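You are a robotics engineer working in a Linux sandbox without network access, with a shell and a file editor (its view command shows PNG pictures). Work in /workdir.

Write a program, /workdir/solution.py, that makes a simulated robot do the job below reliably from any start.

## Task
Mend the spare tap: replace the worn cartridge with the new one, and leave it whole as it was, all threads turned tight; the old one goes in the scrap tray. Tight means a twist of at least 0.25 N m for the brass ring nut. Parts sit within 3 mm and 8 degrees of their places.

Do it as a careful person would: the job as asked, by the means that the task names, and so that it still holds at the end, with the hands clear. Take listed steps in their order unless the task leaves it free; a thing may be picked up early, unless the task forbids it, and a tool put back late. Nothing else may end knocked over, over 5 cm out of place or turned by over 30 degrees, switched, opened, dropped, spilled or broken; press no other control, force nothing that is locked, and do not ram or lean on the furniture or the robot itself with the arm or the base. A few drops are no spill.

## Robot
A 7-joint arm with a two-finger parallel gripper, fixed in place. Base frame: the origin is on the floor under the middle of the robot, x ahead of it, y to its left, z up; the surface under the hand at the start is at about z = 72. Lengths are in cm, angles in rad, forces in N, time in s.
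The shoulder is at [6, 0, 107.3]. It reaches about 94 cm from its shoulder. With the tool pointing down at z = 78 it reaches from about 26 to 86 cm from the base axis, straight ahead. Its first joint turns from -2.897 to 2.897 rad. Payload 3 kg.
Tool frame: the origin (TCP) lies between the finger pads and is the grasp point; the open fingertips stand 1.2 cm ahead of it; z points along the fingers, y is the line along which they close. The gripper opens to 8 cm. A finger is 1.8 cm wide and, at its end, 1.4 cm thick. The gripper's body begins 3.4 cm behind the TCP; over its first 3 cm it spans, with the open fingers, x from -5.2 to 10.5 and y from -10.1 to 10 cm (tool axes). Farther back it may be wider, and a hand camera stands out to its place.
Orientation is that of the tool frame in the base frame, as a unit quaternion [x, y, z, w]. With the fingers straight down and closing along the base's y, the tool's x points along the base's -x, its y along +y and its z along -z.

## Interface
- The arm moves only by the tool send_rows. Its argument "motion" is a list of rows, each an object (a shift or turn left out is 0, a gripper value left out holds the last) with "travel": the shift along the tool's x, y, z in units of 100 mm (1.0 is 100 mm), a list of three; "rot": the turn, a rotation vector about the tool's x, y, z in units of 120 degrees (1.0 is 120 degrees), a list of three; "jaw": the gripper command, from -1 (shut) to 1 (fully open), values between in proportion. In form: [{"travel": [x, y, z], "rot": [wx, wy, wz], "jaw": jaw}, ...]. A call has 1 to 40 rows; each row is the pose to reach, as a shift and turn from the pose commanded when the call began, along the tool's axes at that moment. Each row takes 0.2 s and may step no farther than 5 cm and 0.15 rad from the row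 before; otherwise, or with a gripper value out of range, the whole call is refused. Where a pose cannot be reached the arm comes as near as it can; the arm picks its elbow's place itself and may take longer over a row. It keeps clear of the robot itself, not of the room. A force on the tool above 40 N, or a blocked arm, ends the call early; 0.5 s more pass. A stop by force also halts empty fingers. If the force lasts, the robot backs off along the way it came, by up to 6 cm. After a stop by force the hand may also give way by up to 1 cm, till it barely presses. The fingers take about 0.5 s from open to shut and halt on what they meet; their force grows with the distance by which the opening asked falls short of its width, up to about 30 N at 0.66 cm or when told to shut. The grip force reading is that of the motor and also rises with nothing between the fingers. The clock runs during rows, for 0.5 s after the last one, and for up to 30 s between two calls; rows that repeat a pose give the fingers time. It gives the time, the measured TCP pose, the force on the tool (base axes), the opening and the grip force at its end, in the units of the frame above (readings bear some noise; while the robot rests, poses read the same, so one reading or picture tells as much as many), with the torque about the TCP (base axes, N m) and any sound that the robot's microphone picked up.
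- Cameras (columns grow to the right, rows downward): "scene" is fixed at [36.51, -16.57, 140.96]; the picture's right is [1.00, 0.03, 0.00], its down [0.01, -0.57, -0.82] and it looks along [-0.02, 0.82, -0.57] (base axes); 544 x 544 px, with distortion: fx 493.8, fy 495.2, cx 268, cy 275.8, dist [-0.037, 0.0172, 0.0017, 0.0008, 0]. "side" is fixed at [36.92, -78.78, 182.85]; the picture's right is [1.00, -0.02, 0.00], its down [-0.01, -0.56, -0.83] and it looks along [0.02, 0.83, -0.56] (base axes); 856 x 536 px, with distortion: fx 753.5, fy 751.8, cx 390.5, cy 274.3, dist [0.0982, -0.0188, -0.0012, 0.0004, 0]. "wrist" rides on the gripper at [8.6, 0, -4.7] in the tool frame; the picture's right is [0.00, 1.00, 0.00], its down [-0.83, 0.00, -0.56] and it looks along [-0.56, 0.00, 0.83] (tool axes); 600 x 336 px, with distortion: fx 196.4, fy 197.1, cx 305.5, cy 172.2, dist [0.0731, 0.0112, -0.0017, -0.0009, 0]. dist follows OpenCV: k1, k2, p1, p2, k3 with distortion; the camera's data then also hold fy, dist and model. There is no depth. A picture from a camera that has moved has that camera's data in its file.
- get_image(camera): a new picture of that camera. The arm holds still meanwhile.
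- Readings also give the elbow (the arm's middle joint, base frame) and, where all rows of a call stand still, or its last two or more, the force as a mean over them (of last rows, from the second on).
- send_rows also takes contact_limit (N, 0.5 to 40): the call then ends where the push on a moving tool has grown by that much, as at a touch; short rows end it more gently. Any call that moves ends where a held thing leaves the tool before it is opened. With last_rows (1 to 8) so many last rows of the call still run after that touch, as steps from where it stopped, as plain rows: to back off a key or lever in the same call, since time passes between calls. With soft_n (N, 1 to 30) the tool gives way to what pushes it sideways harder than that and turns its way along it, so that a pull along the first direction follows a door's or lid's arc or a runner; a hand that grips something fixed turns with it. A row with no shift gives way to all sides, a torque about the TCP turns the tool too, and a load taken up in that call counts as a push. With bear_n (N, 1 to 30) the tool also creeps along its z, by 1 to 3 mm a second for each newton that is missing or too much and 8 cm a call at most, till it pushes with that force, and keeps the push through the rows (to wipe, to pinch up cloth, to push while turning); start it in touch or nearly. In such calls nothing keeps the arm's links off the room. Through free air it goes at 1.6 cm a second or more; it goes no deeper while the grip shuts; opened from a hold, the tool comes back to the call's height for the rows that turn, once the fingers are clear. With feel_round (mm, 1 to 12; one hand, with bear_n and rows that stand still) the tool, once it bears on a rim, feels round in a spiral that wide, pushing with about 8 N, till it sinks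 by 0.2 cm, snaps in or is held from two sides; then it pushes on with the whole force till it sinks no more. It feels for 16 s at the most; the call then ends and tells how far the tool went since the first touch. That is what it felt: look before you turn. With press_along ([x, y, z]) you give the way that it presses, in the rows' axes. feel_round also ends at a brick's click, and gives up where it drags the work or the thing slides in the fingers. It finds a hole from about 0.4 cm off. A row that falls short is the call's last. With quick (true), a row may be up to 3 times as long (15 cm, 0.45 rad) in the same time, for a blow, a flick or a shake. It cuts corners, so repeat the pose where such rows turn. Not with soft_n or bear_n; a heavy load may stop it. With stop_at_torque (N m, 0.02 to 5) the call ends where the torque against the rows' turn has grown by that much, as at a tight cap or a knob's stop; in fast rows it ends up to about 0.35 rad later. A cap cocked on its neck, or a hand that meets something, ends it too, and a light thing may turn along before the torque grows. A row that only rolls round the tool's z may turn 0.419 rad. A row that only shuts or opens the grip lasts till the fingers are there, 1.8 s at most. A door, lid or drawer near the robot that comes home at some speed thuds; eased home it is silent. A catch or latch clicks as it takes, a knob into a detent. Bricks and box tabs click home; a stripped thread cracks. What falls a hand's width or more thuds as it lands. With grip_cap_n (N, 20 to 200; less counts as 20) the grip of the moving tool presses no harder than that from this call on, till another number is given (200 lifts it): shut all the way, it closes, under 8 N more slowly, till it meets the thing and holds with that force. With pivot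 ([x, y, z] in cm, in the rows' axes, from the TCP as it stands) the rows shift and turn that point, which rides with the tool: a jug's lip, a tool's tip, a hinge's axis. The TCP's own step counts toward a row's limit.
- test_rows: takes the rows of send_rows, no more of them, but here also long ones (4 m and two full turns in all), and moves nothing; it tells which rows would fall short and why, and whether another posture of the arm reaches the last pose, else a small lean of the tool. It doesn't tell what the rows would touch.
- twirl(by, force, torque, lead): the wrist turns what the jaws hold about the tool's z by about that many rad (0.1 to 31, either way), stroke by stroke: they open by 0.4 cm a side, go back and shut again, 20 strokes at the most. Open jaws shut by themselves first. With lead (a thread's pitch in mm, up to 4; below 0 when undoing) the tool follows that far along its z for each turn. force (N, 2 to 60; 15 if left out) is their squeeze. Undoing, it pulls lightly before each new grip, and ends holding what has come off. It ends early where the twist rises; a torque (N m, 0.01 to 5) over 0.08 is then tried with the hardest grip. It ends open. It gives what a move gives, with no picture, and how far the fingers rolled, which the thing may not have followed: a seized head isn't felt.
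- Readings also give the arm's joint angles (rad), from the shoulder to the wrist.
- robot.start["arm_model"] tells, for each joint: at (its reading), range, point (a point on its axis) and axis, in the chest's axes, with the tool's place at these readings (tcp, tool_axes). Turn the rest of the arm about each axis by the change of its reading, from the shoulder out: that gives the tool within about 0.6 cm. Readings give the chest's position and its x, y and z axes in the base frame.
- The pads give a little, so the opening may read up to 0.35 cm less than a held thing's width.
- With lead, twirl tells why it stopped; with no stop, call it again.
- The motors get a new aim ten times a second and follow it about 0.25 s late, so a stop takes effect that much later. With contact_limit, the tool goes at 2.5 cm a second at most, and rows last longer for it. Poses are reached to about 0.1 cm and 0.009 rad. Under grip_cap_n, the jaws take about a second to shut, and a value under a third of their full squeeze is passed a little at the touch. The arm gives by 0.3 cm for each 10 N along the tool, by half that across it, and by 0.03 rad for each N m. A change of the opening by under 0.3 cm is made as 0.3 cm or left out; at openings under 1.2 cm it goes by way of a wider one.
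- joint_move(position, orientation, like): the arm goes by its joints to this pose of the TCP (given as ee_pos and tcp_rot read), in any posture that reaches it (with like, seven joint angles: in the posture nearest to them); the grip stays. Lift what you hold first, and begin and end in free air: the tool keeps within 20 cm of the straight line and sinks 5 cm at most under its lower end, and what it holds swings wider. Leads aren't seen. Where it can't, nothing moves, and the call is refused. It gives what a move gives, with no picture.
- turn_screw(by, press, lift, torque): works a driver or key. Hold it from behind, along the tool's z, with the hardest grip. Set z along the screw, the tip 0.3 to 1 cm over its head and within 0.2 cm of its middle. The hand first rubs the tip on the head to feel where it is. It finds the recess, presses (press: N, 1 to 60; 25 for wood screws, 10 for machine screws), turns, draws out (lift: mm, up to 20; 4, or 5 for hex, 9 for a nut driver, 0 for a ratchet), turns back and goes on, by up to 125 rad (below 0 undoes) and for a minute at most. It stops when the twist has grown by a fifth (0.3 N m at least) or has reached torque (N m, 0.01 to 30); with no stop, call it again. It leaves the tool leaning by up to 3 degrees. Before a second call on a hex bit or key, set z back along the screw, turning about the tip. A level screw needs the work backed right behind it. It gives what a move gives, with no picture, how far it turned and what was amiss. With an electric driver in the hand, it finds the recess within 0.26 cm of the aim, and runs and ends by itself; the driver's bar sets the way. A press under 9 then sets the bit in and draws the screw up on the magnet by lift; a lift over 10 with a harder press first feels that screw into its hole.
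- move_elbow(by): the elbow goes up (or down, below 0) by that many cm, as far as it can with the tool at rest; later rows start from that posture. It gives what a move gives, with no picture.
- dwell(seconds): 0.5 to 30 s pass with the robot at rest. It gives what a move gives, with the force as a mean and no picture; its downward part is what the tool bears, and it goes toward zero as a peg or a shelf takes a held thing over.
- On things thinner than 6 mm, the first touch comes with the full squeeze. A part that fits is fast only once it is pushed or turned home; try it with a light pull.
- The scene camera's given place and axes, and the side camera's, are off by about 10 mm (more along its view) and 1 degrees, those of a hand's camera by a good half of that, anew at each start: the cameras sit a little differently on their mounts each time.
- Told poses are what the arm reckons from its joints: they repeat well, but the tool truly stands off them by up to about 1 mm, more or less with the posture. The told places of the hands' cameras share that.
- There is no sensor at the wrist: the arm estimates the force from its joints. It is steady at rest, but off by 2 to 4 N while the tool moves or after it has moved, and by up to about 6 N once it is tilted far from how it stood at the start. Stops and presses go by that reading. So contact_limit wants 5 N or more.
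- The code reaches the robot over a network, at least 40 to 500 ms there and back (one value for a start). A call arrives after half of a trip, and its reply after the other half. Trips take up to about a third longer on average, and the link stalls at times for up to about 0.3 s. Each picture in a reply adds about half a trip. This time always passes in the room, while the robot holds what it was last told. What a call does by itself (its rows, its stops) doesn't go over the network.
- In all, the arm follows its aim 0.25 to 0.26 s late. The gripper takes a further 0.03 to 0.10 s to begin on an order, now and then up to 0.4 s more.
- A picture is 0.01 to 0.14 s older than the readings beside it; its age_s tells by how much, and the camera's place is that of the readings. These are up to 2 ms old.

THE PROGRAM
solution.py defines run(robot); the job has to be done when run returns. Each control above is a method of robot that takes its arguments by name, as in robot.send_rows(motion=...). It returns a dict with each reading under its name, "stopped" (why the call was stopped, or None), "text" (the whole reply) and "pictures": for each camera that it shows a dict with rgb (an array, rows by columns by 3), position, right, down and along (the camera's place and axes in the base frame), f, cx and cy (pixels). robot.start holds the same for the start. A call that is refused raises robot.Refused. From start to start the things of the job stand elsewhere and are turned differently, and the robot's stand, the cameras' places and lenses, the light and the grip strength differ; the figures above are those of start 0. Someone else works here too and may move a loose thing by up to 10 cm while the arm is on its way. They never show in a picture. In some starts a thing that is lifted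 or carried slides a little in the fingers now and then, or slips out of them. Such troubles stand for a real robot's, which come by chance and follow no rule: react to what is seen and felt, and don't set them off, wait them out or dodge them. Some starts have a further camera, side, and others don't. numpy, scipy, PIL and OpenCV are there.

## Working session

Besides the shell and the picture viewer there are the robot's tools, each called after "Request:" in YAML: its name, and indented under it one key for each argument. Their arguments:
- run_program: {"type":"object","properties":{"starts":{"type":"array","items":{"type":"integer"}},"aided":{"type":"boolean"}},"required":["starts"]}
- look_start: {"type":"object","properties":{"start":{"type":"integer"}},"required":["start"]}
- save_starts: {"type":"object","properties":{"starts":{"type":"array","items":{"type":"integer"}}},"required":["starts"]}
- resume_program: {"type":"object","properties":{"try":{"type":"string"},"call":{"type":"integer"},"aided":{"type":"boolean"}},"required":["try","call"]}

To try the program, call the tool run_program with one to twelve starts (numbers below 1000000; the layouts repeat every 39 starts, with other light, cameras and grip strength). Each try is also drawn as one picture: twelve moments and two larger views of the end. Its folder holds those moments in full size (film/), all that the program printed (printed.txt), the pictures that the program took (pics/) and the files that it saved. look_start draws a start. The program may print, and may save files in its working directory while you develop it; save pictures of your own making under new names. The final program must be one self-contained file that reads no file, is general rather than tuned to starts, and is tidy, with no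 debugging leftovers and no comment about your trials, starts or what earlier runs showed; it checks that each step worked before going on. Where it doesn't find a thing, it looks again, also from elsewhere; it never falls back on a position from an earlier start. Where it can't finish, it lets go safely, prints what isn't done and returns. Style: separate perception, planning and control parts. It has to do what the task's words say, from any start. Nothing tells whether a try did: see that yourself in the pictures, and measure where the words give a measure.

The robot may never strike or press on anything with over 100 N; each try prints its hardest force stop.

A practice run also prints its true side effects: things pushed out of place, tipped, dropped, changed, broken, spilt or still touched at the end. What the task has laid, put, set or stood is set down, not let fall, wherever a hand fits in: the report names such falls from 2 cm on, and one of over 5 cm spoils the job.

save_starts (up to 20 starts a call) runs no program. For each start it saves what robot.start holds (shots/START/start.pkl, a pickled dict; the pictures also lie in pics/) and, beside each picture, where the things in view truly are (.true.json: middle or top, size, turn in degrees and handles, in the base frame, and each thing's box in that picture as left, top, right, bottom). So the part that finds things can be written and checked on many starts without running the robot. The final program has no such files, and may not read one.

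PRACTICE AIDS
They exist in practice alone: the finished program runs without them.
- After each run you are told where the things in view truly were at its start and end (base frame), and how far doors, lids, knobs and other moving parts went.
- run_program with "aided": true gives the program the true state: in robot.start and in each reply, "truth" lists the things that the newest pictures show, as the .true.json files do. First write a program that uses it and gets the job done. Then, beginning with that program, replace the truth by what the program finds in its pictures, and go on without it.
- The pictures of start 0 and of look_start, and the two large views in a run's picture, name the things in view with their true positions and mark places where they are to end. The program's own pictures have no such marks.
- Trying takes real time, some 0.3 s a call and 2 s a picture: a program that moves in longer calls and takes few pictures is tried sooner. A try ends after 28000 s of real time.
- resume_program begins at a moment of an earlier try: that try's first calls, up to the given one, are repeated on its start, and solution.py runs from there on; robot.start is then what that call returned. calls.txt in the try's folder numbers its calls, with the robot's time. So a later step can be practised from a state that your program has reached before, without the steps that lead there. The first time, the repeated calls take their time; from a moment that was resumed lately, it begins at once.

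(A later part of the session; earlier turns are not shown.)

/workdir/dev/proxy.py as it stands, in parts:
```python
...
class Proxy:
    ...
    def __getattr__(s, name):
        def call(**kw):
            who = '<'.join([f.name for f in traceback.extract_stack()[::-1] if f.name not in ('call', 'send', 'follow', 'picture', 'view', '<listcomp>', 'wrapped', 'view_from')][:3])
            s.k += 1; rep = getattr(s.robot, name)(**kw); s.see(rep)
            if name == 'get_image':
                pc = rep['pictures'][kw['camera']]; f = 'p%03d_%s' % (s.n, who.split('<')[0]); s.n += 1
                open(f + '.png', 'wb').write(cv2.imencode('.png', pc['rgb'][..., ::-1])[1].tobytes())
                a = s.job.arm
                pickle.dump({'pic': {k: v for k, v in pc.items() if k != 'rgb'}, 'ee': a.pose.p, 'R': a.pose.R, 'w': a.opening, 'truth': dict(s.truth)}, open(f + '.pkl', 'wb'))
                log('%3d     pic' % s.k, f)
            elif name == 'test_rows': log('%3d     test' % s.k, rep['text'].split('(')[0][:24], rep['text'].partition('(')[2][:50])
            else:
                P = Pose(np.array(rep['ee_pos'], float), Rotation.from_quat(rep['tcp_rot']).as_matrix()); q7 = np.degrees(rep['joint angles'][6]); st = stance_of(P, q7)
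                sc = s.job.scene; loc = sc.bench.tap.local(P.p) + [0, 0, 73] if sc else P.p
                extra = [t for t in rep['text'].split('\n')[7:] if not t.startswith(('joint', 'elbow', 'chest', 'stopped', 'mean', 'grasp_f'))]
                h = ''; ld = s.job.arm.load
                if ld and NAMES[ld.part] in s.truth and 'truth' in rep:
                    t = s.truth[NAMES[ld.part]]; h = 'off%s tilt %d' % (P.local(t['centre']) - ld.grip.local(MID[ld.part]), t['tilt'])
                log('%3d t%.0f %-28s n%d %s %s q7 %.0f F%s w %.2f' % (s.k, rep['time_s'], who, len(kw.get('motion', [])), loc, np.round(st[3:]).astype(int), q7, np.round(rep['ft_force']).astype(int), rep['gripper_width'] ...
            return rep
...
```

```bash
cd /workdir; cat src/s4_plan.py
```

```text
class Scene:
    """What is known: the bench, the parts on the tap and the poses of the parts that lie about."""

    def __init__(self, bench):
        self.bench = bench
        self.stack = [WORN, NUT, DOME, LEVER]
        self.loose = {}
        self.bare = []
        self.rib_seen = False

    def home(self, part):
        return self.bench.tap @ standing(part.seat * UP, part.key or 0.0)

    def fixtures(self):
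        return [self.bench.tap.world(cloud) for cloud in (TAP_BODY, SPOUT, LEAFLET)]

    def clouds(self, without=None):
        poses = {**{part: self.home(part) for part in self.stack}, **self.loose}
        return [pose.world(part.fine.points) for part, pose in poses.items() if part is not without]

    def in_tray(self, part):
        return part in self.loose and TRAY.inset(self.bench.tray.local(self.loose[part].world(part.centre))) > 1.5


# ----------------------------------------------------------------------------------------------
# Planning
#
# A stance is a pose of the tool as six numbers: x, y, z, the azimuth of the camera's side of the
# hand, the pitch that lifts the camera, and the roll. A grip is the tool's pose in a part's frame.
# ----------------------------------------------------------------------------------------------

SHOULDER = np.array([6.0, 0.0, 107.3])
WRIST_BACK, WRIST_ASIDE, ARM_LENGTH = 21.0, 8.8, 71.6
WRIST_ZERO, WRIST_LOW, WRIST_HIGH = 184.0, -184.0, 104.0
OPEN = 8.0
CLEARANCE = 2.5
APPROACH = 7.0
GREATEST_DROP = 1.6
TABLE_SPOTS = lattice([-2.0, -13, 9, -24, 20], [-19.5, -27.0], [0.0])
MAT_SPOTS = np.array([[-21.0, -7, 0], [-21, 2, 0], [-17, -8.5, 0]])


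def tool_axes(angles):
    return Rotation.from_euler("ZYX", np.multiply(angles, [1, -1, 1]) + [0, 0, 180], degrees=True).as_matrix()


def frame_of(stance):
    return Pose(stance[:3], tool_axes(stance[3:]))


def stance_of(pose, wrist=(WRIST_LOW + WRIST_HIGH) / 2):
    """The stance for a pose, wound so that the wrist's last joint comes nearest to `wrist`."""
    azimuth, pitch, roll = Rotation.from_matrix(pose.R).as_euler("ZYX", degrees=True)
    near = azimuth_of(pose.p - SHOULDER) + WRIST_ZERO - wrist
    return np.r_[pose.p, near + wrap(azimuth - near), -pitch, wrap(roll - 180)]


def downward(point, azimuth):
    return stance_of(Pose(point, tool_axes([azimuth, 0, 0])))


def backed(stance, by):
    """The stance drawn back along the tool."""
    return stance - np.r_[by * frame_of(stance).R[:, 2], 0, 0, 0]


def raised(stance, by):
    return stance + np.r_[by * UP, 0, 0, 0]


def spaced(stances, shift, angle, most=None):
    """Stances evenly along a way, from end to end, at most this far apart or at `most` so many."""
    change = np.abs(np.diff(stances, axis=0))
    steps = np.maximum(np.linalg.norm(change[:, :3], axis=1) / shift, change[:, 3:].sum(1) / angle)
    marks = np.r_[0, np.cumsum(steps + 1e-6)]
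    even = np.linspace(0, marks[-1], min(int(np.ceil(marks[-1])) + 1, most or np.inf))
    return np.column_stack([np.interp(even, marks, column) for column in np.transpose(stances)])


def wrist_angle(stance):
    return azimuth_of(stance[:3] - SHOULDER) + WRIST_ZERO - stance[3]


def overstretch(stance):
    """How much longer the arm would have to be for this stance."""
    along = frame_of(stance).R[:, 2]
    to_shoulder = SHOULDER - stance[:3] + WRIST_BACK * along
    aside = to_shoulder - (to_shoulder @ along) * along
    return np.linalg.norm(to_shoulder - WRIST_ASIDE * unit(aside)) - ARM_LENGTH


def reachable(stance, spare=0.5):
    return overstretch(stance) < -spare and WRIST_LOW < wrist_angle(stance) < WRIST_HIGH


def approachable(stance, spare):
    """Whether the arm gets along the tool's axis to a stance with this much length to spare."""
    return reachable(stance, spare) and reachable(backed(stance, APPROACH), spare)


def drawn_in(stance):
    """The stance, brought towards the robot as far as needed to reach it."""
    for _ in range(3):
        stance = stance - np.r_[max(overstretch(stance), 0) * heading(azimuth_of(stance[:3] - SHOULDER)), 0, 0, 0]
    return stance


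class Relief:
    """The heights of everything on the table: `tight` as they are, `wide` with room all round."""

    CELL, HALF = 0.25, 60.0

    def __init__(self, scene, without=None):
        self.frame = scene.bench.mat
        steps = span(self.HALF, self.CELL)
        heights = scene.bench.ground(self.frame.world(lattice(steps, steps, [0.0]))).reshape(len(steps), -1)
        points = np.vstack(scene.fixtures() + scene.clouds(without))
        np.maximum.at(heights, self.cells(points), points[:, 2])
        self.tight, self.wide = (cv2.dilate(heights, disc(size)) for size in (5, 15))

    def cells(self, points):
        local = np.clip(self.frame.local(points)[..., :2], -self.HALF, self.HALF)
        index = np.rint((local + self.HALF) / self.CELL).astype(int)
        return index[..., 0], index[..., 1]

    def rise(self, stances, body, heights):
        """How far the tool must rise from each stance for the body to be clear of the heights."""
        stances = np.atleast_2d(stances)
        points = body @ tool_axes(stances[:, 3:]).transpose(0, 2, 1) + stances[:, None, :3]
        return (heights[self.cells(points)] - points[..., 2]).max(1)

    def route(self, start, goal, opening, load):
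        """Stances that lead from `start` to over `goal`, clear of everything; a load is kept low.

        The hand stands upright for any larger turn, which keeps the wrist from its limits.
        """
        body, level = hand(opening), max(start[2], goal[2])
        if load:
            body, level = np.vstack([body, load.points]), min(start[2], goal[2])
        corners = [start, goal]
        if abs(goal[3] - start[3]) > 30:
            corners[1:1] = [np.r_[stance[:4], 0, 0] for stance in corners]
        way = spaced(corners, 1.0, 4.0)
        way[:, 2] = level
        way = np.vstack([way, goal])
        for _ in range(2):
            way = np.array([drawn_in(stance) for stance in way])
            way[:, 2] += np.maximum(self.rise(way, body, self.wide) + CLEARANCE, 0)
        way[:-1, 2] = maximum_filter1d(way[:-1, 2], 3)
        return way


@dataclass(eq=False)
class Load:
    """A part and how the fingers take it: the grip, its width there and the opening to come in with."""

    part: Part
    grip: Pose
    width: float
    opening: float = OPEN

    @property
    def points(self):
        return self.grip.local(self.part.coarse.points)


def opening_for(width):
    return min(width + 3.1, OPEN)


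def with_room(load, pose, relief):
    """The load with an opening that lets the hand come along its own axis and close on it, or None."""
    stance, points = stance_of(pose @ load.grip), load.grip.local(load.part.fine.points)
    backs = np.linspace(0, APPROACH, 5)
    if gap_to_hand(points, load.width + 0.7) < 0.05:
        return None
    for opening in (opening_for(load.width), load.width + 1.4):
        if (relief.rise([backed(stance, by) for by in backs], hand(opening, load.width), relief.tight).max() <= 0
                and min(gap_to_hand(points + by * UP, opening) for by in backs) > 0.25):
            return replace(load, opening=opening)
    return None


def fitting_load(part, scene):
    """The best way to take a part that stands upright for fitting, or None if there is none."""
    pose, (height, width) = scene.loose[part], part.hold
    if pose.tilt > 5:
        return None
    options = []
    for side in part.sides:
        grip = Pose(height * UP, tool_axes([side, 0, 0]))
        pick, fit = stance_of(pose @ grip), fitting_stance(part, grip, scene)
        if reachable(pick) and abs(wrist_angle(fit)) < 125:
            turned = 0 if part.keyed else abs(wrap(side))
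            options.append((abs(wrist_angle(pick)) + abs(wrist_angle(fit)) + 2 * turned, side, grip))
    relief = Relief(scene, part)
    loads = (with_room(Load(part, grip, width), pose, relief) for *_, grip in sorted(options))
    return next(filter(None, loads), None)


def fitting_stance(part, grip, scene):
    """Where the tool stands when the part, held in this grip, is home."""
    home = scene.home(part)
    if not part.keyed:
        home = standing(home.p, scene.bench.tap.yaw - 90 - grip.yaw)
    return stance_of(home @ grip)


def parking_spots(part, scene, near):
    """Bare places with room for the part, the handiest first: near, off the mat and not by the table's edge."""
    def cost(spot):
        depth = scene.bench.mat.local(spot)[1]
        return np.linalg.norm((spot - near)[:2]) + 15 * (depth > -12) + 30 * (depth < -22)

    others = np.vstack(scene.clouds(part) + scene.fixtures()[:2])
    return sorted((spot for spot in scene.bare if reachable(downward(spot + 4 * UP, 0), 2.0)
                   and np.linalg.norm((others - spot)[:, :2], axis=1).min() > part.radius + 3.5), key=cost)


def tray_spots(scene):
    return list(scene.bench.tray.world([[0, 0, 0], [0, -1, 0], [1, -1, 0], [0, -2, 0]]))


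@dataclass
class Landing:
    """Where to let a part go: the stance, the part's pose there and how far it is off the ground."""

    stance: np.ndarray
    pose: Pose
    drop: float


def landings(load, pitch, azimuths, spots, scene, relief):
    """Ways to set down a held part with the tool at this pitch, in the order of the spots."""
    points, body = load.points, hand(opening_for(load.width), load.width)
    for spot, azimuth in product(spots, azimuths):
        axes = tool_axes([azimuth, pitch, 0])
        point = spot - axes @ load.grip.local(load.part.centre)
        stance = stance_of(Pose(at_height(point, scene.bench.ground(spot) - (points @ axes[2]).min()), axes))
        on_the_level = relief.rise(stance, points, relief.tight)[0] < 0.05
        drop = max(relief.rise(stance, body, relief.tight)[0] + 0.1, 0)
        stance = raised(stance, drop)
        if on_the_level and drop < GREATEST_DROP and approachable(stance, 1 + abs(pitch) / 20):
            yield Landing(stance, frame_of(stance) @ load.grip.inverse(), drop)


def any_grips(part, pose):
    """Grips across a part as it lies, each with the tool's lean to the part and its stance."""
    leans = np.arange(-180, 180, 7.5)
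    for (x, height, width), side in product(part.other_holds, range(0, 360, 15)):
        for lean, axes in zip(leans, tool_axes(lattice([side], leans, [0]))):
            grip = Pose(np.array([x, 0, height]), axes)
            tool = pose @ grip
            if tool.R[2, 2] < -0.55 and abs(tool.R[2, 1]) < 0.45 and approachable(stance := stance_of(tool), 0.7):
                yield Load(part, grip, width), lean, stance


def tilt_cost(part, before, after):
    """How good it is to leave a part at this tilt; None if it would be no use."""
    if after <= part.steady:
        return 60 * after / part.steady
    if before > 115 and 75 <= after <= 92:
        return 200 + abs(after - 85)
    return 400 + abs(after - before) if abs(after - before) < 16 else None


def leads_on(pose):
    """Whether a part left like this points where the wrist can go to stand it up."""
    return not 60 < pose.tilt < 120 or -140 < wrist_angle(downward(pose.p, azimuth_of(pose.R[:, 2]))) < 80


def shifts(part, scene, spots, upright):
    """Ways to move a part to one of the spots, the best first, as (load, landings).

    If it is to be `upright`, the hand pitches between taking it and setting it down. One that
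    lies on its head gets only as far as its side in one go.
    """
    pose, relief = scene.loose[part], Relief(scene, part)
    pitches = np.arange(-30, 86, 7.5)
    ups = tool_axes(lattice([0], pitches, [0]))[:, 2]
    options = []
    for load, lean, pick in any_grips(part, pose):
        effort = 0.5 * abs(pick[4]) + 3 * abs(pick[5]) + 0.05 * abs(wrist_angle(pick))
        effort += 2 * np.linalg.norm(load.grip.p - part.centre) + 3 * max(overstretch(pick) + 6, 0)
        heights = load.points @ ups.T
        for pitch, top_heavy in zip(pitches, heights.mean(0) - heights.min(0)):
            tilt = abs(wrap(pitch - lean))
            cost = tilt_cost(part, pose.tilt, tilt) if upright else 3 * min(tilt, abs(tilt - 90))
            if cost is not None:
                options.append((cost + effort + 10 * top_heavy + 0.3 * abs(pitch) + 2 * max(pitch - 60, 0), load, pitch))
    roomy = {}
    for _, load, pitch in sorted(options, key=lambda option: option[0]):
        if load not in roomy:
            roomy[load] = with_room(load, pose, relief)
        if roomy[load]:
            turns = [15, 180, -15, 45] if pitch > 10 else [-90, -45, -135, 180, 0, 45]
            found = landings(load, pitch, scene.bench.mat.yaw + np.array(turns), spots, scene, relief)
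            found = list(islice((each for each in found if leads_on(each.pose) or not upright), 15))
            if found:
                yield roomy[load], sorted(found, key=lambda landing: round(landing.drop, 1))[:4]
```

```bash
cd /workdir; cat src/s5_control.py
```

```text
# ----------------------------------------------------------------------------------------------
# Control
# ----------------------------------------------------------------------------------------------

FREE_PACE, CARRY_PACE, TOUCH_PACE = 3.5, 1.8, 0.4
THREAD, THREAD_LEAD = 1080.0, 0.2
TIGHT = 0.35  # N m; leaves room for the noise of the reading over the 0.25 asked for
SURVEY = ((2, -8, 32, -90), (0, -8, 22, -90), (-3, 0, 28, 0), (0, 0, 27, -90), (0, 0, 27, 180))
ATTEMPTS = 10


class Lost(Exception):
    """A part is no longer where it was thought to be."""

    def __init__(self, near, not_on_tap=False):
        super().__init__("a part went astray")
        self.near, self.not_on_tap = near, not_on_tap


class Arm:
    """The robot's controls and its latest readings."""

    def __init__(self, robot):
        self.robot, self.load, self.sounds = robot, None, []
        self.note(robot.start)

    def note(self, reply):
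        self.pose = Pose(np.array(reply["ee_pos"], float), Rotation.from_quat(reply["tcp_rot"]).as_matrix())
        self.wrist = np.degrees(reply["joint angles"][6])
        self.stance = stance_of(self.pose, self.wrist)
        self.opening, self.force = reply["gripper_width"], np.array(reply["ft_force"], float)
        self.twist = reply["wrist_torque"][2]
        self.sounds += [line for line in reply.get("text", "").splitlines() if line.startswith("heard")]
        if self.load and self.opening < 0.3:
            self.load = None
            raise Lost(self.pose.p)
        return reply

    def heard(self, sound):
        return any(sound in line for line in self.sounds)

    def send(self, rows, **options):
        return self.note(self.robot.send_rows(motion=rows, **options))

    def row(self, stance):
        step = self.pose.inverse() @ frame_of(stance)
        turned = Rotation.from_matrix(step.R).as_rotvec(degrees=True)
        return {"travel": (step.p / 10).tolist(), "rot": (turned / 120).tolist()}

    def can_follow(self, stances):
        rows = [self.row(each) for each in spaced([self.stance, *stances], 3.0, 12.0, most=40)[1:]]
        try:
            return "fall short" not in self.robot.test_rows(motion=rows)["text"]
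        except self.robot.Refused:
            return False

    def follow(self, stances, pace, **options):
        """Goes through the stances at `pace` cm a row; tells whether it was not stopped on the way."""
        steps = spaced([self.stance, *stances], pace, 7.0)[1:]
        for batch in np.array_split(steps, 1 + len(steps) // 39):
            if self.send([self.row(each) for each in [*batch, batch[-1]]], **options)["stopped"]:
                return False
            if np.linalg.norm(self.pose.p - batch[-1][:3]) > 1.5:
                return False
        return True

    def feel(self, stance, limit=6, pace=TOUCH_PACE):
        """Goes gently towards a stance; tells whether it got there without meeting anything."""
        return self.follow([stance], pace, contact_limit=limit)

    def jaws(self, opening):
        self.send([{"jaw": opening / 4 - 1}] * 3)

    def close_on(self, *loads):
        """Shuts the fingers; tells whether they hold one of these, going by its width, or else opens them."""
        before = self.opening
        self.jaws(0)
        self.load = next((load for load in loads if -0.4 < self.opening - load.width < 0.35), None)
        if self.load is None:
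            self.jaws(min(before, OPEN))
        return self.load is not None

    def let_go(self, opening):
        """Takes the push off the tool, then opens."""
        self.load = None
        if self.force[2] > 8:
            self.follow([raised(self.stance, 0.02 * self.force[2])], TOUCH_PACE)
        self.jaws(opening)

    def roll(self, angle, lead, step):
        """Turns the downward tool about the vertical and follows a thread of this lead."""
        shares = np.linspace(0, 1, int(np.ceil(abs(angle) / step)) + 1)[1:]
        rows = [{"travel": [0, 0, -lead * angle * share / 3600], "rot": [0, 0, -angle * share / 120]} for share in shares]
        return not self.send(rows)["stopped"]

    def twirl(self, radians):
        """Screws the nut down; tells how far the fingers turned (rad) and whether the torque stopped them."""
        reply = self.note(self.robot.twirl(by=radians, force=15, lead=10 * THREAD_LEAD, torque=TIGHT))
        return abs(float(reply.get("fingers rolled", radians))), "torque" in (reply["stopped"] or "")

    def picture(self, camera="wrist"):
        return self.robot.get_image(camera=camera)["pictures"][camera]


class Scout:
    """Takes the hand's camera round and keeps the scene up to date."""

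    def __init__(self, arm):
        self.arm, self.mount, self.wood, self.scene = arm, np.zeros(6), None, None

    def travel(self, goal):
        """Goes round everything to over `goal`."""
        arm, relief = self.arm, Relief(self.scene)
        for _ in range(2):
            if arm.follow(relief.route(arm.stance, goal, arm.opening, arm.load), CARRY_PACE if arm.load else FREE_PACE):
                return
        raise Trouble("the arm was held up on its way")

    def view(self):
        return View(self.arm.picture(), self.mount, map(self.arm.pose.world, fingers(self.arm.opening)))

    def view_from(self, point, azimuth):
        self.travel(downward(point, azimuth))
        return self.view()

    def graded(self, views, part):
        """The views, made ready for finding this part."""
        scene = self.scene
        clutter = [cloud[::7] for cloud in scene.fixtures()] + [scene.bench.tap.world(TAP_TOP)] + scene.clouds(part)
        for view in views:
            grade_colours(view, self.wood, scene.bench, clutter)
        return views

    def find_mat(self):
        """Rough pose of the mat from the first pictures; failing that, from a look all round."""
        arm = self.arm
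        pictures = arm.robot.start["pictures"]
        views = [View(pictures[name]) for name in ("scene", "wrist") if name in pictures]
        yield search_mat(views, arm.pose.p)
        views = [View(arm.picture("scene"))]
        for bearing in (25, 55, 85):
            point = SHOULDER + 50 * heading(bearing) + 3 * UP
            arm.follow([raised(arm.stance, max(point[2] - arm.stance[2], 0)), downward(point, bearing + 180)], FREE_PACE)
            views.append(self.view())
        yield search_mat(views, SHOULDER + 60 * heading(55))

    def survey(self):
        """Measures the bench and the camera's mount, and finds the new cartridge."""
        for mat in self.find_mat():
            views = mat and self.measure_bench(mat)
            if views:
                break
        else:
            raise Trouble("the tap was not found")
        bench = self.scene.bench
        self.wood = wood_colour(views[0], bench.mat)
        self.scene.bare = [spot for spot in bench.mat.world(TABLE_SPOTS) if is_bare(views, self.wood, spot)]
        self.scene.bare += list(bench.mat.world(MAT_SPOTS))
        place = bench.mat.world([-16, 0, 0])
        sighting = find_part(NEW, self.graded(views, NEW), bench, place, 13)
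        if sighting.credible:
            place = sighting.pose.p
            self.record(NEW, sighting.pose, views)
        if not (self.scene.rib_seen or self.locate(NEW, place) or self.locate(NEW, place, far=True)):
            raise Trouble("the new cartridge was not found")

    def measure_bench(self, mat):
        """Looks at the mat from several sides; gives the views if they show it and the block."""
        def set_up(mat, block):
            self.scene = Scene(Bench(mat, block, mat @ standing(TRAY_ON_MAT, 0)))

        set_up(mat, mat.shifted(MAT.height * UP))
        views = []
        for *point, azimuth in SURVEY:
            tap = self.scene.bench.tap
            views.append(self.view_from(tap.world(point), tap.yaw + azimuth))
            if len(views) == 1:
                mat, mat_fit = search_slab(views[0], MAT, mat, views[0].green, 8, 10)
                block, block_fit = search_slab(views[0], BLOCK, mat.shifted(MAT.height * UP), 1 - views[0].green, 8, 14)
                if min(mat_fit, block_fit) < 0.25:
                    return None
                set_up(mat, block)
        fitted = fit_slabs(views, [MAT, BLOCK], [mat, block], self.mount, True)
        if fitted is None:
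            return None
        set_up(*fitted[0])
        self.mount = fitted[1]
        return views

    def measure_tap(self):
        """Finds the tap anew, for it slides on the mat while it is worked on."""
        bench = self.scene.bench
        for point, reach in (([0, 0, 23], 1.6), ([0, -8, 27], 11)):
            view = self.view_from(bench.tap.world(point), bench.tap.yaw - 90)
            block, fit = search_slab(view, BLOCK, bench.block, 1 - view.green, reach, 20)
            fitted = fit > 0.25 and fit_slabs([view], [BLOCK], [block], self.mount, False)
            if fitted:
                bench.block = fitted[0][0]
                return
        raise Trouble("the tap could not be measured")

    def measure_tray(self):
        bench = self.scene.bench
        for point in ([-5, -3, 25], [-5, -8, 32]):
            view = self.view_from(bench.tray.world(point), bench.mat.yaw - 90)
            tray, fit = search_slab(view, TRAY, bench.tray, view.red, 11, 20)
            if fit > 0.3:
                bench.tray = tray
                return
        raise Trouble("the scrap tray was not found")

    def record(self, part, pose, views):
        """Notes where a part lies; the new cartridge's turn counts as known only once its rib was seen."""
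        self.scene.loose[part] = pose
        if part is NEW:
            rib = find_rib(views, pose.p) if pose.tilt < 5 else None
            self.scene.rib_seen = rib is not None
            if self.scene.rib_seen:
                self.scene.loose[part] = standing(pose.p, rib)

    def look_round(self, part, point):
        """Looks at a place from three sides; gives the views and what they show of the part."""
        bench, arm = self.scene.bench, self.arm
        near_tap = np.linalg.norm((point - bench.tap.p)[:2]) < 22
        point = at_height(point, bench.tap.p[2] + (22.5 if near_tap else 17))
        azimuths = azimuth_of(point - SHOULDER) + WRIST_ZERO - np.array([84, -36, -156])
        views = [self.view_from(point, azimuth) for azimuth in azimuths[::1 if arm.wrist > -36 else -1]]
        return views, find_part(part, self.graded(views, part), bench, point, 12)

    def locate(self, part, near, far=False):
        """Searches the table for a part around a point, or `far` and wide; tells whether it was found."""
        self.scene.loose.pop(part, None)
        places = self.scene.bench.mat.world(lattice(span(36, 18), [-27, -10, 7], [0.0]))
        distances = np.linalg.norm((places - near)[:, :2], axis=1)
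        for point in places[np.argsort(distances)] if far else [near]:
            views, sighting = self.look_round(part, point)
            middle = sighting.pose.world(part.centre)
            if sighting.credible and np.linalg.norm((middle - point)[:2]) > 5:
                views, sighting = self.look_round(part, middle)
            if sighting.credible:
                self.record(part, sighting.pose, views)
                return True
        return False

    def confirm(self, part):
        """Checks from where the hand is that a part lies as thought."""
        pose = self.scene.loose[part]
        sighting = find_again(part, self.graded([self.view()], part)[0], self.scene.bench, pose)
        if not sighting.credible or np.linalg.norm(sighting.pose.p - pose.p) > (1.1 if part is LEVER else 0.8):
            raise Lost(pose.world(part.centre))
```

```bash
cd /workdir; cat src/s6_job.py
```

```text
class Job:
    """The steps of the repair."""

    def __init__(self, robot):
        self.arm = Arm(robot)
        self.scout = Scout(self.arm)
        self.thread_left = THREAD

    @property
    def scene(self):
        return self.scout.scene

    def see_through(self, step, part):
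        """Repeats a step till it tells that it is done, finding the part again whenever it gets lost."""
        for _ in range(ATTEMPTS):
            try:
                if step(part):
                    return
            except Lost as lost:
                self.recover(part, lost)
        raise Trouble(f"the {part.name} would not go where it should")

    def recover(self, part, lost):
        """Looks for a part; one that isn't seen nearby is first taken to have fallen back onto the tap."""
        self.withdraw()
        if part in self.scene.stack:
            self.scene.stack.remove(part)
        if self.scout.locate(part, lost.near):
            return
        if not lost.not_on_tap:
            self.scene.stack.append(part)
        elif not self.scout.locate(part, lost.near, far=True):
            raise Trouble(f"the {part.name} could not be found")

    def withdraw(self):
        self.arm.follow([backed(self.arm.stance, 3), drawn_in(backed(self.arm.stance, APPROACH))], CARRY_PACE)
        if self.arm.opening < OPEN - 0.3:
            self.arm.jaws(OPEN)

    def ready(self, part):
        """The way to take a part for fitting, if it stands ready for that."""
        if part in self.scene.loose and (part is not NEW or self.scene.rib_seen):
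            return fitting_load(part, self.scene)
        return None

    def set_aside(self, part):
        """Gets a part off the tap and upright where it can be taken for fitting."""
        if part in self.scene.stack:
            self.take_off(part)
            self.put_down(parking_spots(part, self.scene, self.arm.pose.p))
        elif not self.ready(part):
            self.shift(part, parking_spots(part, self.scene, self.scene.loose[part].p), upright=True)
        return self.ready(part) is not None

    def scrap(self, part):
        """Gets a part into the tray; from the tap it goes round the spout, so that it is carried low."""
        self.scout.measure_tray()
        if part in self.scene.stack:
            self.take_off(part)
            self.scout.travel(np.r_[self.scene.bench.tap.world([3, -10.5, 7]), self.arm.stance[3:]])
            self.put_down(tray_spots(self.scene))
        elif not self.scene.in_tray(part):
            self.shift(part, tray_spots(self.scene), upright=False)
        return self.scene.in_tray(part)

    def install(self, part):
        """Puts a part on the tap and makes it fast; one that won't go is set aside and measured anew."""
        arm, load = self.arm, self.ready(part)
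        if load is None:
            self.set_aside(part)
            return False
        self.scout.measure_tap()
        self.pick(load)
        if not self.insert(part, fitting_stance(part, load.grip, self.scene)):
            self.pull_free()
            self.put_down(parking_spots(part, self.scene, arm.pose.p))
            raise Lost(self.scene.loose[part].p)
        self.scene.stack.append(part)
        fast = self.screw_down() if part is NUT else self.press_home(part)
        self.withdraw()
        return fast

    def take_off(self, part):
        arm, scene = self.arm, self.scene
        self.scout.measure_tap()
        holds = [part.hold] + [(height, width) for x, height, width in part.other_holds if x == 0]
        loads = [Load(part, Pose(height * UP, tool_axes([0, 0, 0])), width) for height, width in holds]
        stance = fitting_stance(part, loads[0].grip, scene)
        if part is NUT:
            stance[3] += wrist_angle(stance) - 95
        self.scout.travel(stance)
        arm.feel(stance, limit=8, pace=0.8)
        if not arm.close_on(*loads):
            raise Lost(stance[:3], not_on_tap=True)
        if part is NUT:
            self.unscrew()
        else:
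            self.pull_free()
        scene.stack.remove(part)

    def pull_free(self):
        """Lifts the held part a little and checks that the tap doesn't come along."""
        arm, low = self.arm, self.arm.stance
        arm.follow([raised(low, 0.9)], 0.3)
        if arm.force[2] < -8:
            arm.feel(low)
            arm.let_go(OPEN)
            raise Lost(low[:3])

    def unscrew(self):
        """Turns the held nut back, stroke by stroke, till a light pull lifts it."""
        arm, load = self.arm, self.arm.load
        for _ in range(7):
            stroke = min(arm.wrist + 200, 290)
            if arm.roll(stroke, THREAD_LEAD, 15):
                self.thread_left -= stroke
            low = arm.stance
            if self.thread_left < -40:
                if arm.feel(raised(low, 0.8), pace=0.1):
                    self.thread_left = 0.0
                    return
                arm.follow([low], TOUCH_PACE)
            arm.let_go(6.5)
            arm.roll(arm.wrist - 109, 0, 22)
            if not arm.close_on(load):
                raise Lost(low[:3])
        arm.let_go(OPEN)
        raise Trouble("the ring nut would not come off")

    def pick(self, load):
        """Takes up a loose part, looking again on the way down in case it has been moved."""
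        arm, part = self.arm, load.part
        stance = stance_of(self.scene.loose[part] @ load.grip)
        self.scout.travel(backed(stance, APPROACH))
        if load.opening < OPEN:
            arm.jaws(load.opening)
        just_clear = 2.0 - load.grip.local(part.fine.points)[:, 2].min()
        for back in (APPROACH, min(just_clear, APPROACH - 1.5)):
            arm.follow([backed(stance, back)], CARRY_PACE)
            self.scout.confirm(part)
        arm.feel(stance, limit=8, pace=0.6)
        if np.linalg.norm(arm.pose.p - stance[:3]) > 0.5 or not arm.close_on(load):
            raise Lost(arm.pose.p)
        del self.scene.loose[part]

    def shift(self, part, spots, upright):
        """Moves a loose part to one of the spots, by the best way that the arm can follow."""
        arm, scene = self.arm, self.scene
        relief, left_behind = Relief(scene), Relief(scene, part)
        for load, options in islice(shifts(part, scene, spots, upright), 25):
            pick = stance_of(scene.loose[part] @ load.grip)
            there = [*relief.route(arm.stance, backed(pick, APPROACH), OPEN, None), pick]
            for landing in options if arm.can_follow(there) else []:
                if arm.can_follow([*there, *left_behind.route(pick, landing.stance, load.width, load), landing.stance]):
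                    self.pick(load)
                    self.land(landing)
                    return
        raise Trouble(f"the {part.name} lies where the hand can't take it")

    def put_down(self, spots):
        """Sets the held part down at the first of the spots that will do, without tilting it."""
        arm, scene = self.arm, self.scene
        azimuths = sorted(scene.bench.mat.yaw + np.array([0, 180, -90, -45]), key=lambda a: abs(wrap(a - arm.stance[3])))
        options = list(landings(arm.load, stance_of(arm.load.grip)[4], azimuths, spots, scene, Relief(scene)))
        if not options:
            raise Trouble(f"there is no room to put the {arm.load.part.name} down")
        self.land(min(options, key=lambda landing: landing.drop))

    def land(self, landing):
        """Lowers the held part till it touches, lets it go and sees how it has come to rest."""
        arm, load = self.arm, self.arm.load
        self.scout.travel(landing.stance)
        arm.feel(raised(landing.stance, -1.2 if landing.drop < 0.1 else 0))
        arm.let_go(opening_for(load.width))
        if landing.pose.tilt > 2 or landing.drop > 0.3 or load.part is NEW:
            raise Lost(landing.pose.world(load.part.centre))
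        self.scene.loose[load.part] = standing(landing.pose.p, landing.pose.yaw)
        self.withdraw()
        self.scout.confirm(load.part)

    def insert(self, part, home):
        """Lowers the held part onto the tap, feeling for the way in; tells whether it went down."""
        arm = self.arm
        rest = raised(home, THREAD_LEAD * THREAD / 360) if part is NUT else home
        self.scout.travel(rest)
        arm.sounds.clear()
        arm.feel(raised(rest, -0.6))
        if arm.stance[2] > rest[2] + 0.4:
            arm.send([{}] * 3, bear_n=8, feel_round=4)
        return arm.stance[2] < rest[2] + (0.4 if part is NUT else 0.8)

    def press_home(self, part):
        """Pushes a part onto its seat and lets go; the dome and the lever must be heard to snap in."""
        arm = self.arm
        arm.send([{}] * 10, bear_n=16, soft_n=3)
        if part is not NEW and not arm.heard("snap"):
            arm.send([{}] * 10, bear_n=30, soft_n=3)
        arm.let_go(opening_for(arm.load.width))
        return part is NEW or arm.heard("snap")

    def screw_down(self):
        """Screws the nut on; tells whether it went the whole thread and came tight."""
        arm, rolled = self.arm, 0.0
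        arm.let_go(OPEN)
        self.scout.measure_tap()
        stance = fitting_stance(NUT, Pose(NUT.hold[0] * UP, tool_axes([0, 0, 0])), self.scene)
        self.scout.travel(stance)
        arm.feel(raised(stance, THREAD_LEAD * THREAD / 360), limit=8, pace=0.8)
        for radians in (12, 12, 6):
            turned, stopped = arm.twirl(radians)
            rolled += np.degrees(turned)
            if stopped:
                break
        self.thread_left = min(rolled, THREAD)
        return rolled > 0.8 * THREAD and self.tighten()

    def tighten(self):
        """Turns the nut on in small steps with the hardest grip, till the torque has been read three times."""
        arm, readings = self.arm, 0
        arm.jaws(0)
        for _ in range(18):
            arm.roll(-1.5, 0, 1.5)
            readings += arm.twist >= TIGHT
            if readings == 3:
                break
        arm.let_go(OPEN)
        return readings == 3

    def stand_clear(self):
        """Sets down whatever is still held and lifts the hand away from the work."""
        arm = self.arm
        if arm.load:
            try:
                self.put_down(parking_spots(arm.load.part, self.scene, arm.pose.p))
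            except (Trouble, Lost):
                if arm.load:
                    arm.feel(raised(arm.stance, TABLE_Z - arm.stance[2]))
        arm.let_go(OPEN)
        if self.scene:
            self.withdraw()
            self.scout.travel(downward(self.scene.bench.tap.world([0, -14, 32]), self.scene.bench.tap.yaw - 90))


def run(robot):
    job = Job(robot)
    steps = [(f"take off the {part.name}", job.set_aside, part) for part in (LEVER, DOME, NUT)]
    steps += [("put the worn cartridge in the scrap tray", job.scrap, WORN)]
    steps += [(f"fit the {part.name}", job.install, part) for part in (NEW, NUT, DOME, LEVER)]
    try:
        job.scout.survey()
        while steps:
            job.see_through(*steps[0][1:])
            print("Done:", steps.pop(0)[0])
    except (Trouble, robot.Refused) as trouble:
        print(f"Stopped: {trouble}. Not done:", "; ".join(step[0] for step in steps))
    try:
        job.stand_clear()
    except (Trouble, Lost, robot.Refused) as trouble:
        print(f"The hand could not be taken clear: {trouble}")
```

```bash
cd /workdir; ls runs/029*; ls -d runs/029*/ runs/029/* 2>/dev/null | head -30; sed -i "s/'stopped', 'mean', 'grasp_f'))/'stopped', 'mean', 'grasp_f', 'force stops', 'hardest'))/" dev/proxy.py; for d in runs/029*/; do echo $d; done; grep -h 'stops so far' runs/029*/log.txt runs/029*/*/log.txt 2>/dev/null | head -2 | cut -c1-400
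```

```text
runs/029_start52:
calls.txt
film
film.png
log.txt
p000_measure_bench.pkl
p000_measure_bench.png
p001_measure_bench.pkl
p001_measure_bench.png
p002_measure_bench.pkl
p002_measure_bench.png
p003_measure_bench.pkl
p003_measure_bench.png
p004_measure_bench.pkl
p004_measure_bench.png
p005_look_round.pkl
p005_look_round.png
p006_look_round.pkl
p006_look_round.png
p007_look_round.pkl
p007_look_round.png
p008_measure_tap.pkl
p008_measure_tap.png
p009_look_round.pkl
p009_look_round.png
p010_look_round.pkl
p010_look_round.png
p011_look_round.pkl
p011_look_round.png
p012_confirm.pkl
p012_confirm.png
p013_look_round.pkl
p013_look_round.png
p014_look_round.pkl
p014_look_round.png
p015_look_round.pkl
p015_look_round.png
p016_look_round.pkl
p016_look_round.png
p017_look_round.pkl
p017_look_round.png
p018_look_round.pkl
p018_look_round.png
p019_confirm.pkl
p019_confirm.png
p020_confirm.pkl
p020_confirm.png
p021_confirm.pkl
p021_confirm.png
p022_measure_tap.pkl
p022_measure_tap.png
p023_look_round.pkl
p023_look_round.png
p024_look_round.pkl
p024_look_round.png
p025_look_round.pkl
p025_look_round.png
p026_measure_tap.pkl
p026_measure_tap.png
p027_look_round.pkl
p027_look_round.png
p028_look_round.pkl
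p028_look_round.png
p029_look_round.pkl
p029_look_round.png
p030_measure_tap.pkl
p030_measure_tap.png
p031_confirm.pkl
p031_confirm.png
p032_measure_tray.pkl
p032_measure_tray.png
p033_measure_tap.pkl
p033_measure_tap.png
p034_confirm.pkl
p034_confirm.png
p035_measure_tap.pkl
p035_measure_tap.png
p036_confirm.pkl
p036_confirm.png
p037_confirm.pkl
p037_confirm.png
p038_measure_tap.pkl
p038_measure_tap.png
p039_confirm.pkl
p039_confirm.png
p040_confirm.pkl
p040_confirm.png
p041_measure_tap.pkl
p041_measure_tap.png
p042_measure_tap.pkl
p042_measure_tap.png
p043_confirm.pkl
p043_confirm.png
p044_confirm.pkl
p044_confirm.png
p045_measure_tap.pkl
p045_measure_tap.png
p046_confirm.pkl
p046_confirm.png
p047_look_round.pkl
p047_look_round.png
p048_look_round.pkl
p048_look_round.png
p049_look_round.pkl
p049_look_round.png
p050_measure_tap.pkl
p050_measure_tap.png
p051_confirm.pkl
p051_confirm.png
p052_confirm.pkl
p052_confirm.png
pics
printed.txt
solution.py

runs/029_start53:
calls.txt
film
film.png
log.txt
p000_measure_bench.pkl
p000_measure_bench.png
p001_measure_bench.pkl
p001_measure_bench.png
p002_measure_bench.pkl
p002_measure_bench.png
p003_measure_bench.pkl
p003_measure_bench.png
p004_measure_bench.pkl
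p004_measure_bench.png
p005_look_round.pkl
p005_look_round.png
p006_look_round.pkl
p006_look_round.png
p007_look_round.pkl
p007_look_round.png
p008_measure_tap.pkl
p008_measure_tap.png
p009_confirm.pkl
p009_confirm.png
p010_measure_tap.pkl
p010_measure_tap.png
p011_confirm.pkl
p011_confirm.png
p012_measure_tap.pkl
p012_measure_tap.png
p013_look_round.pkl
p013_look_round.png
p014_look_round.pkl
p014_look_round.png
p015_look_round.pkl
p015_look_round.png
p016_measure_tap.pkl
p016_measure_tap.png
p017_confirm.pkl
p017_confirm.png
p018_measure_tray.pkl
p018_measure_tray.png
p019_measure_tap.pkl
p019_measure_tap.png
p020_look_round.pkl
p020_look_round.png
p021_look_round.pkl
p021_look_round.png
p022_look_round.pkl
p022_look_round.png
p023_measure_tray.pkl
p023_measure_tray.png
p024_confirm.pkl
p024_confirm.png
p025_confirm.pkl
p025_confirm.png
p026_look_round.pkl
p026_look_round.png
p027_look_round.pkl
p027_look_round.png
p028_look_round.pkl
p028_look_round.png
p029_measure_tray.pkl
p029_measure_tray.png
p030_confirm.pkl
p030_confirm.png
p031_confirm.pkl
p031_confirm.png
p032_look_round.pkl
p032_look_round.png
p033_look_round.pkl
p033_look_round.png
p034_look_round.pkl
p034_look_round.png
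p035_measure_tray.pkl
p035_measure_tray.png
pics
printed.txt
solution.py

runs/029_start54:
calls.txt
film
film.png
log.txt
p000_measure_bench.pkl
p000_measure_bench.png
p001_measure_bench.pkl
p001_measure_bench.png
p002_measure_bench.pkl
p002_measure_bench.png
p003_measure_bench.pkl
p003_measure_bench.png
p004_measure_bench.pkl
p004_measure_bench.png
p005_measure_tap.pkl
p005_measure_tap.png
p006_confirm.pkl
p006_confirm.png
p007_measure_tap.pkl
p007_measure_tap.png
p008_confirm.pkl
p008_confirm.png
p009_measure_tap.pkl
p009_measure_tap.png
p010_look_round.pkl
p010_look_round.png
p011_look_round.pkl
p011_look_round.png
p012_look_round.pkl
p012_look_round.png
p013_confirm.pkl
p013_confirm.png
p014_confirm.pkl
p014_confirm.png
p015_look_round.pkl
p015_look_round.png
p016_look_round.pkl
p016_look_round.png
p017_look_round.pkl
p017_look_round.png
p018_measure_tray.pkl
p018_measure_tray.png
p019_measure_tap.pkl
p019_measure_tap.png
p020_look_round.pkl
p020_look_round.png
p021_look_round.pkl
p021_look_round.png
p022_look_round.pkl
p022_look_round.png
p023_measure_tray.pkl
p023_measure_tray.png
p024_measure_tap.pkl
p024_measure_tap.png
p025_look_round.pkl
p025_look_round.png
p026_look_round.pkl
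p026_look_round.png
p027_look_round.pkl
p027_look_round.png
p028_look_round.pkl
p028_look_round.png
p029_look_round.pkl
p029_look_round.png
p030_look_round.pkl
p030_look_round.png
p031_look_round.pkl
p031_look_round.png
p032_look_round.pkl
p032_look_round.png
p033_look_round.pkl
p033_look_round.png
p034_look_round.pkl
p034_look_round.png
p035_look_round.pkl
p035_look_round.png
p036_look_round.pkl
p036_look_round.png
p037_look_round.pkl
p037_look_round.png
p038_look_round.pkl
p038_look_round.png
p039_look_round.pkl
p039_look_round.png
p040_look_round.pkl
p040_look_round.png
p041_look_round.pkl
p041_look_round.png
p042_look_round.pkl
p042_look_round.png
p043_look_round.pkl
p043_look_round.png
p044_look_round.pkl
p044_look_round.png
p045_look_round.pkl
p045_look_round.png
p046_measure_tray.pkl
p046_measure_tray.png
pics
printed.txt
solution.py

runs/029_start55:
calls.txt
film
film.png
log.txt
p000_measure_bench.pkl
p000_measure_bench.png
p001_measure_bench.pkl
p001_measure_bench.png
p002_measure_bench.pkl
p002_measure_bench.png
p003_measure_bench.pkl
p003_measure_bench.png
p004_measure_bench.pkl
p004_measure_bench.png
p005_measure_tap.pkl
p005_measure_tap.png
p006_confirm.pkl
p006_confirm.png
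p007_measure_tap.pkl
p007_measure_tap.png
p008_look_round.pkl
p008_look_round.png
p009_look_round.pkl
p009_look_round.png
p010_look_round.pkl
p010_look_round.png
p011_measure_tap.pkl
p011_measure_tap.png
p012_confirm.pkl
p012_confirm.png
p013_measure_tap.pkl
p013_measure_tap.png
p014_confirm.pkl
p014_confirm.png
p015_measure_tray.pkl
p015_measure_tray.png
p016_measure_tap.pkl
p016_measure_tap.png
p017_confirm.pkl
p017_confirm.png
p018_measure_tap.pkl
p018_measure_tap.png
p019_confirm.pkl
p019_confirm.png
p020_confirm.pkl
p020_confirm.png
p021_look_round.pkl
p021_look_round.png
p022_look_round.pkl
p022_look_round.png
p023_look_round.pkl
p023_look_round.png
p024_look_round.pkl
p024_look_round.png
p025_look_round.pkl
p025_look_round.png
p026_look_round.pkl
p026_look_round.png
p027_confirm.pkl
p027_confirm.png
p028_confirm.pkl
p028_confirm.png
p029_look_round.pkl
p029_look_round.png
p030_look_round.pkl
p030_look_round.png
p031_look_round.pkl
p031_look_round.png
p032_confirm.pkl
p032_confirm.png
p033_confirm.pkl
p033_confirm.png
p034_look_round.pkl
p034_look_round.png
p035_look_round.pkl
p035_look_round.png
p036_look_round.pkl
p036_look_round.png
p037_measure_tap.pkl
p037_measure_tap.png
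p038_confirm.pkl
p038_confirm.png
p039_confirm.pkl
p039_confirm.png
p040_measure_tap.pkl
p040_measure_tap.png
p041_confirm.pkl
p041_confirm.png
p042_confirm.pkl
p042_confirm.png
p043_look_round.pkl
p043_look_round.png
p044_look_round.pkl
p044_look_round.png
p045_look_round.pkl
p045_look_round.png
p046_measure_tap.pkl
p046_measure_tap.png
p047_confirm.pkl
p047_confirm.png
p048_confirm.pkl
p048_confirm.png
p049_measure_tap.pkl
p049_measure_tap.png
p050_measure_tap.pkl
p050_measure_tap.png
p051_confirm.pkl
p051_confirm.png
p052_confirm.pkl
p052_confirm.png
p053_measure_tap.pkl
p053_measure_tap.png
p054_confirm.pkl
p054_confirm.png
p055_confirm.pkl
p055_confirm.png
pics
printed.txt
solution.py

runs/029_start56:
calls.txt
film
film.png
log.txt
p000_measure_bench.pkl
p000_measure_bench.png
p001_measure_bench.pkl
p001_measure_bench.png
p002_measure_bench.pkl
p002_measure_bench.png
p003_measure_bench.pkl
p003_measure_bench.png
p004_measure_bench.pkl
p004_measure_bench.png
p005_measure_tap.pkl
p005_measure_tap.png
p006_confirm.pkl
p006_confirm.png
p007_measure_tap.pkl
p007_measure_tap.png
p008_confirm.pkl
p008_confirm.png
p009_measure_tap.pkl
p009_measure_tap.png
p010_look_round.pkl
p010_look_round.png
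p011_look_round.pkl
p011_look_round.png
p012_look_round.pkl
p012_look_round.png
p013_measure_tray.pkl
p013_measure_tray.png
p014_measure_tap.pkl
p014_measure_tap.png
p015_look_round.pkl
p015_look_round.png
p016_look_round.pkl
p016_look_round.png
p017_look_round.pkl
p017_look_round.png
p018_measure_tray.pkl
p018_measure_tray.png
p019_confirm.pkl
p019_confirm.png
p020_confirm.pkl
p020_confirm.png
p021_look_round.pkl
p021_look_round.png
p022_look_round.pkl
p022_look_round.png
p023_look_round.pkl
p023_look_round.png
p024_measure_tray.pkl
p024_measure_tray.png
p025_measure_tap.pkl
p025_measure_tap.png
p026_confirm.pkl
p026_confirm.png
p027_confirm.pkl
p027_confirm.png
p028_measure_tap.pkl
p028_measure_tap.png
p029_confirm.pkl
p029_confirm.png
p030_confirm.pkl
p030_confirm.png
p031_measure_tap.pkl
p031_measure_tap.png
p032_measure_tap.pkl
p032_measure_tap.png
p033_confirm.pkl
p033_confirm.png
p034_confirm.pkl
p034_confirm.png
p035_measure_tap.pkl
p035_measure_tap.png
p036_confirm.pkl
p036_confirm.png
p037_confirm.pkl
p037_confirm.png
pics
printed.txt
solution.py

runs/029_start57:
calls.txt
film
film.png
log.txt
p000_measure_bench.pkl
p000_measure_bench.png
p001_measure_bench.pkl
p001_measure_bench.png
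p002_measure_bench.pkl
p002_measure_bench.png
p003_measure_bench.pkl
p003_measure_bench.png
p004_measure_bench.pkl
p004_measure_bench.png
p005_measure_tap.pkl
p005_measure_tap.png
p006_look_round.pkl
p006_look_round.png
p007_look_round.pkl
p007_look_round.png
p008_look_round.pkl
p008_look_round.png
pics
printed.txt
solution.py

runs/029_start58:
calls.txt
film
film.png
log.txt
p000_measure_bench.pkl
p000_measure_bench.png
p001_measure_bench.pkl
p001_measure_bench.png
p002_measure_bench.pkl
p002_measure_bench.png
p003_measure_bench.pkl
p003_measure_bench.png
p004_measure_bench.pkl
p004_measure_bench.png
p005_measure_tap.pkl
p005_measure_tap.png
p006_confirm.pkl
p006_confirm.png
p007_measure_tap.pkl
p007_measure_tap.png
p008_confirm.pkl
p008_confirm.png
p009_measure_tap.pkl
p009_measure_tap.png
p010_look_round.pkl
p010_look_round.png
p011_look_round.pkl
p011_look_round.png
p012_look_round.pkl
p012_look_round.png
p013_confirm.pkl
p013_confirm.png
p014_confirm.pkl
p014_confirm.png
p015_look_round.pkl
p015_look_round.png
p016_look_round.pkl
p016_look_round.png
p017_look_round.pkl
p017_look_round.png
p018_confirm.pkl
p018_confirm.png
p019_confirm.pkl
p019_confirm.png
p020_look_round.pkl
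p020_look_round.png
p021_look_round.pkl
p021_look_round.png
p022_look_round.pkl
p022_look_round.png
p023_confirm.pkl
p023_confirm.png
p024_confirm.pkl
p024_confirm.png
p025_look_round.pkl
p025_look_round.png
p026_look_round.pkl
p026_look_round.png
p027_look_round.pkl
p027_look_round.png
p028_confirm.pkl
p028_confirm.png
p029_confirm.pkl
p029_confirm.png
p030_look_round.pkl
p030_look_round.png
p031_look_round.pkl
p031_look_round.png
p032_look_round.pkl
p032_look_round.png
pics
printed.txt
solution.py

runs/029_start59:
calls.txt
film
film.png
log.txt
p000_measure_bench.pkl
p000_measure_bench.png
p001_measure_bench.pkl
p001_measure_bench.png
p002_measure_bench.pkl
p002_measure_bench.png
p003_measure_bench.pkl
p003_measure_bench.png
p004_measure_bench.pkl
p004_measure_bench.png
p005_look_round.pkl
p005_look_round.png
p006_look_round.pkl
p006_look_round.png
p007_look_round.pkl
p007_look_round.png
p008_measure_tap.pkl
p008_measure_tap.png
p009_look_round.pkl
p009_look_round.png
p010_look_round.pkl
p010_look_round.png
p011_look_round.pkl
p011_look_round.png
p012_look_round.pkl
p012_look_round.png
p013_look_round.pkl
p013_look_round.png
p014_look_round.pkl
p014_look_round.png
p015_confirm.pkl
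p015_confirm.png
p016_confirm.pkl
p016_confirm.png
p017_look_round.pkl
p017_look_round.png
p018_look_round.pkl
p018_look_round.png
p019_look_round.pkl
p019_look_round.png
p020_confirm.pkl
p020_confirm.png
p021_confirm.pkl
p021_confirm.png
p022_look_round.pkl
p022_look_round.png
p023_look_round.pkl
p023_look_round.png
p024_look_round.pkl
p024_look_round.png
p025_confirm.pkl
p025_confirm.png
p026_confirm.pkl
p026_confirm.png
p027_look_round.pkl
p027_look_round.png
p028_look_round.pkl
p028_look_round.png
p029_look_round.pkl
p029_look_round.png
p030_confirm.pkl
p030_confirm.png
p031_confirm.pkl
p031_confirm.png
p032_look_round.pkl
p032_look_round.png
p033_look_round.pkl
p033_look_round.png
p034_look_round.pkl
p034_look_round.png
p035_confirm.pkl
p035_confirm.png
p036_confirm.pkl
p036_confirm.png
p037_look_round.pkl
p037_look_round.png
p038_look_round.pkl
p038_look_round.png
p039_look_round.pkl
p039_look_round.png
p040_measure_tap.pkl
p040_measure_tap.png
p041_look_round.pkl
p041_look_round.png
p042_look_round.pkl
p042_look_round.png
p043_look_round.pkl
p043_look_round.png
p044_measure_tap.pkl
p044_measure_tap.png
p045_confirm.pkl
p045_confirm.png
p046_measure_tap.pkl
p046_measure_tap.png
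p047_look_round.pkl
p047_look_round.png
p048_look_round.pkl
p048_look_round.png
p049_look_round.pkl
p049_look_round.png
p050_measure_tap.pkl
p050_measure_tap.png
p051_confirm.pkl
p051_confirm.png
p052_measure_tray.pkl
p052_measure_tray.png
pics
printed.txt
solution.py
runs/029_start52/
runs/029_start53/
runs/029_start54/
runs/029_start55/
runs/029_start56/
runs/029_start57/
runs/029_start58/
runs/029_start59/
runs/029_start52/
runs/029_start53/
runs/029_start54/
runs/029_start55/
runs/029_start56/
runs/029_start57/
runs/029_start58/
runs/029_start59/
112 t265 travel<land<shift            n3 [  1.88 -10.46  77.89] [226   0   0] q7 20 F[ 1  0 -2] w 0.00 off[ 0.23 -2.38  3.08] tilt 90  stopped in row 2: the force on the tool passed its limit at  ['stops so far: 1, the hardest at 40 N']
113 t267 withdraw<recover<see_through n5 [  1.94 -10.5   84.91] [226   0   0] q7 20 F[ 1  0 -4] w 0.00    ['stops so far: 1, the hardest at 40 N']
```

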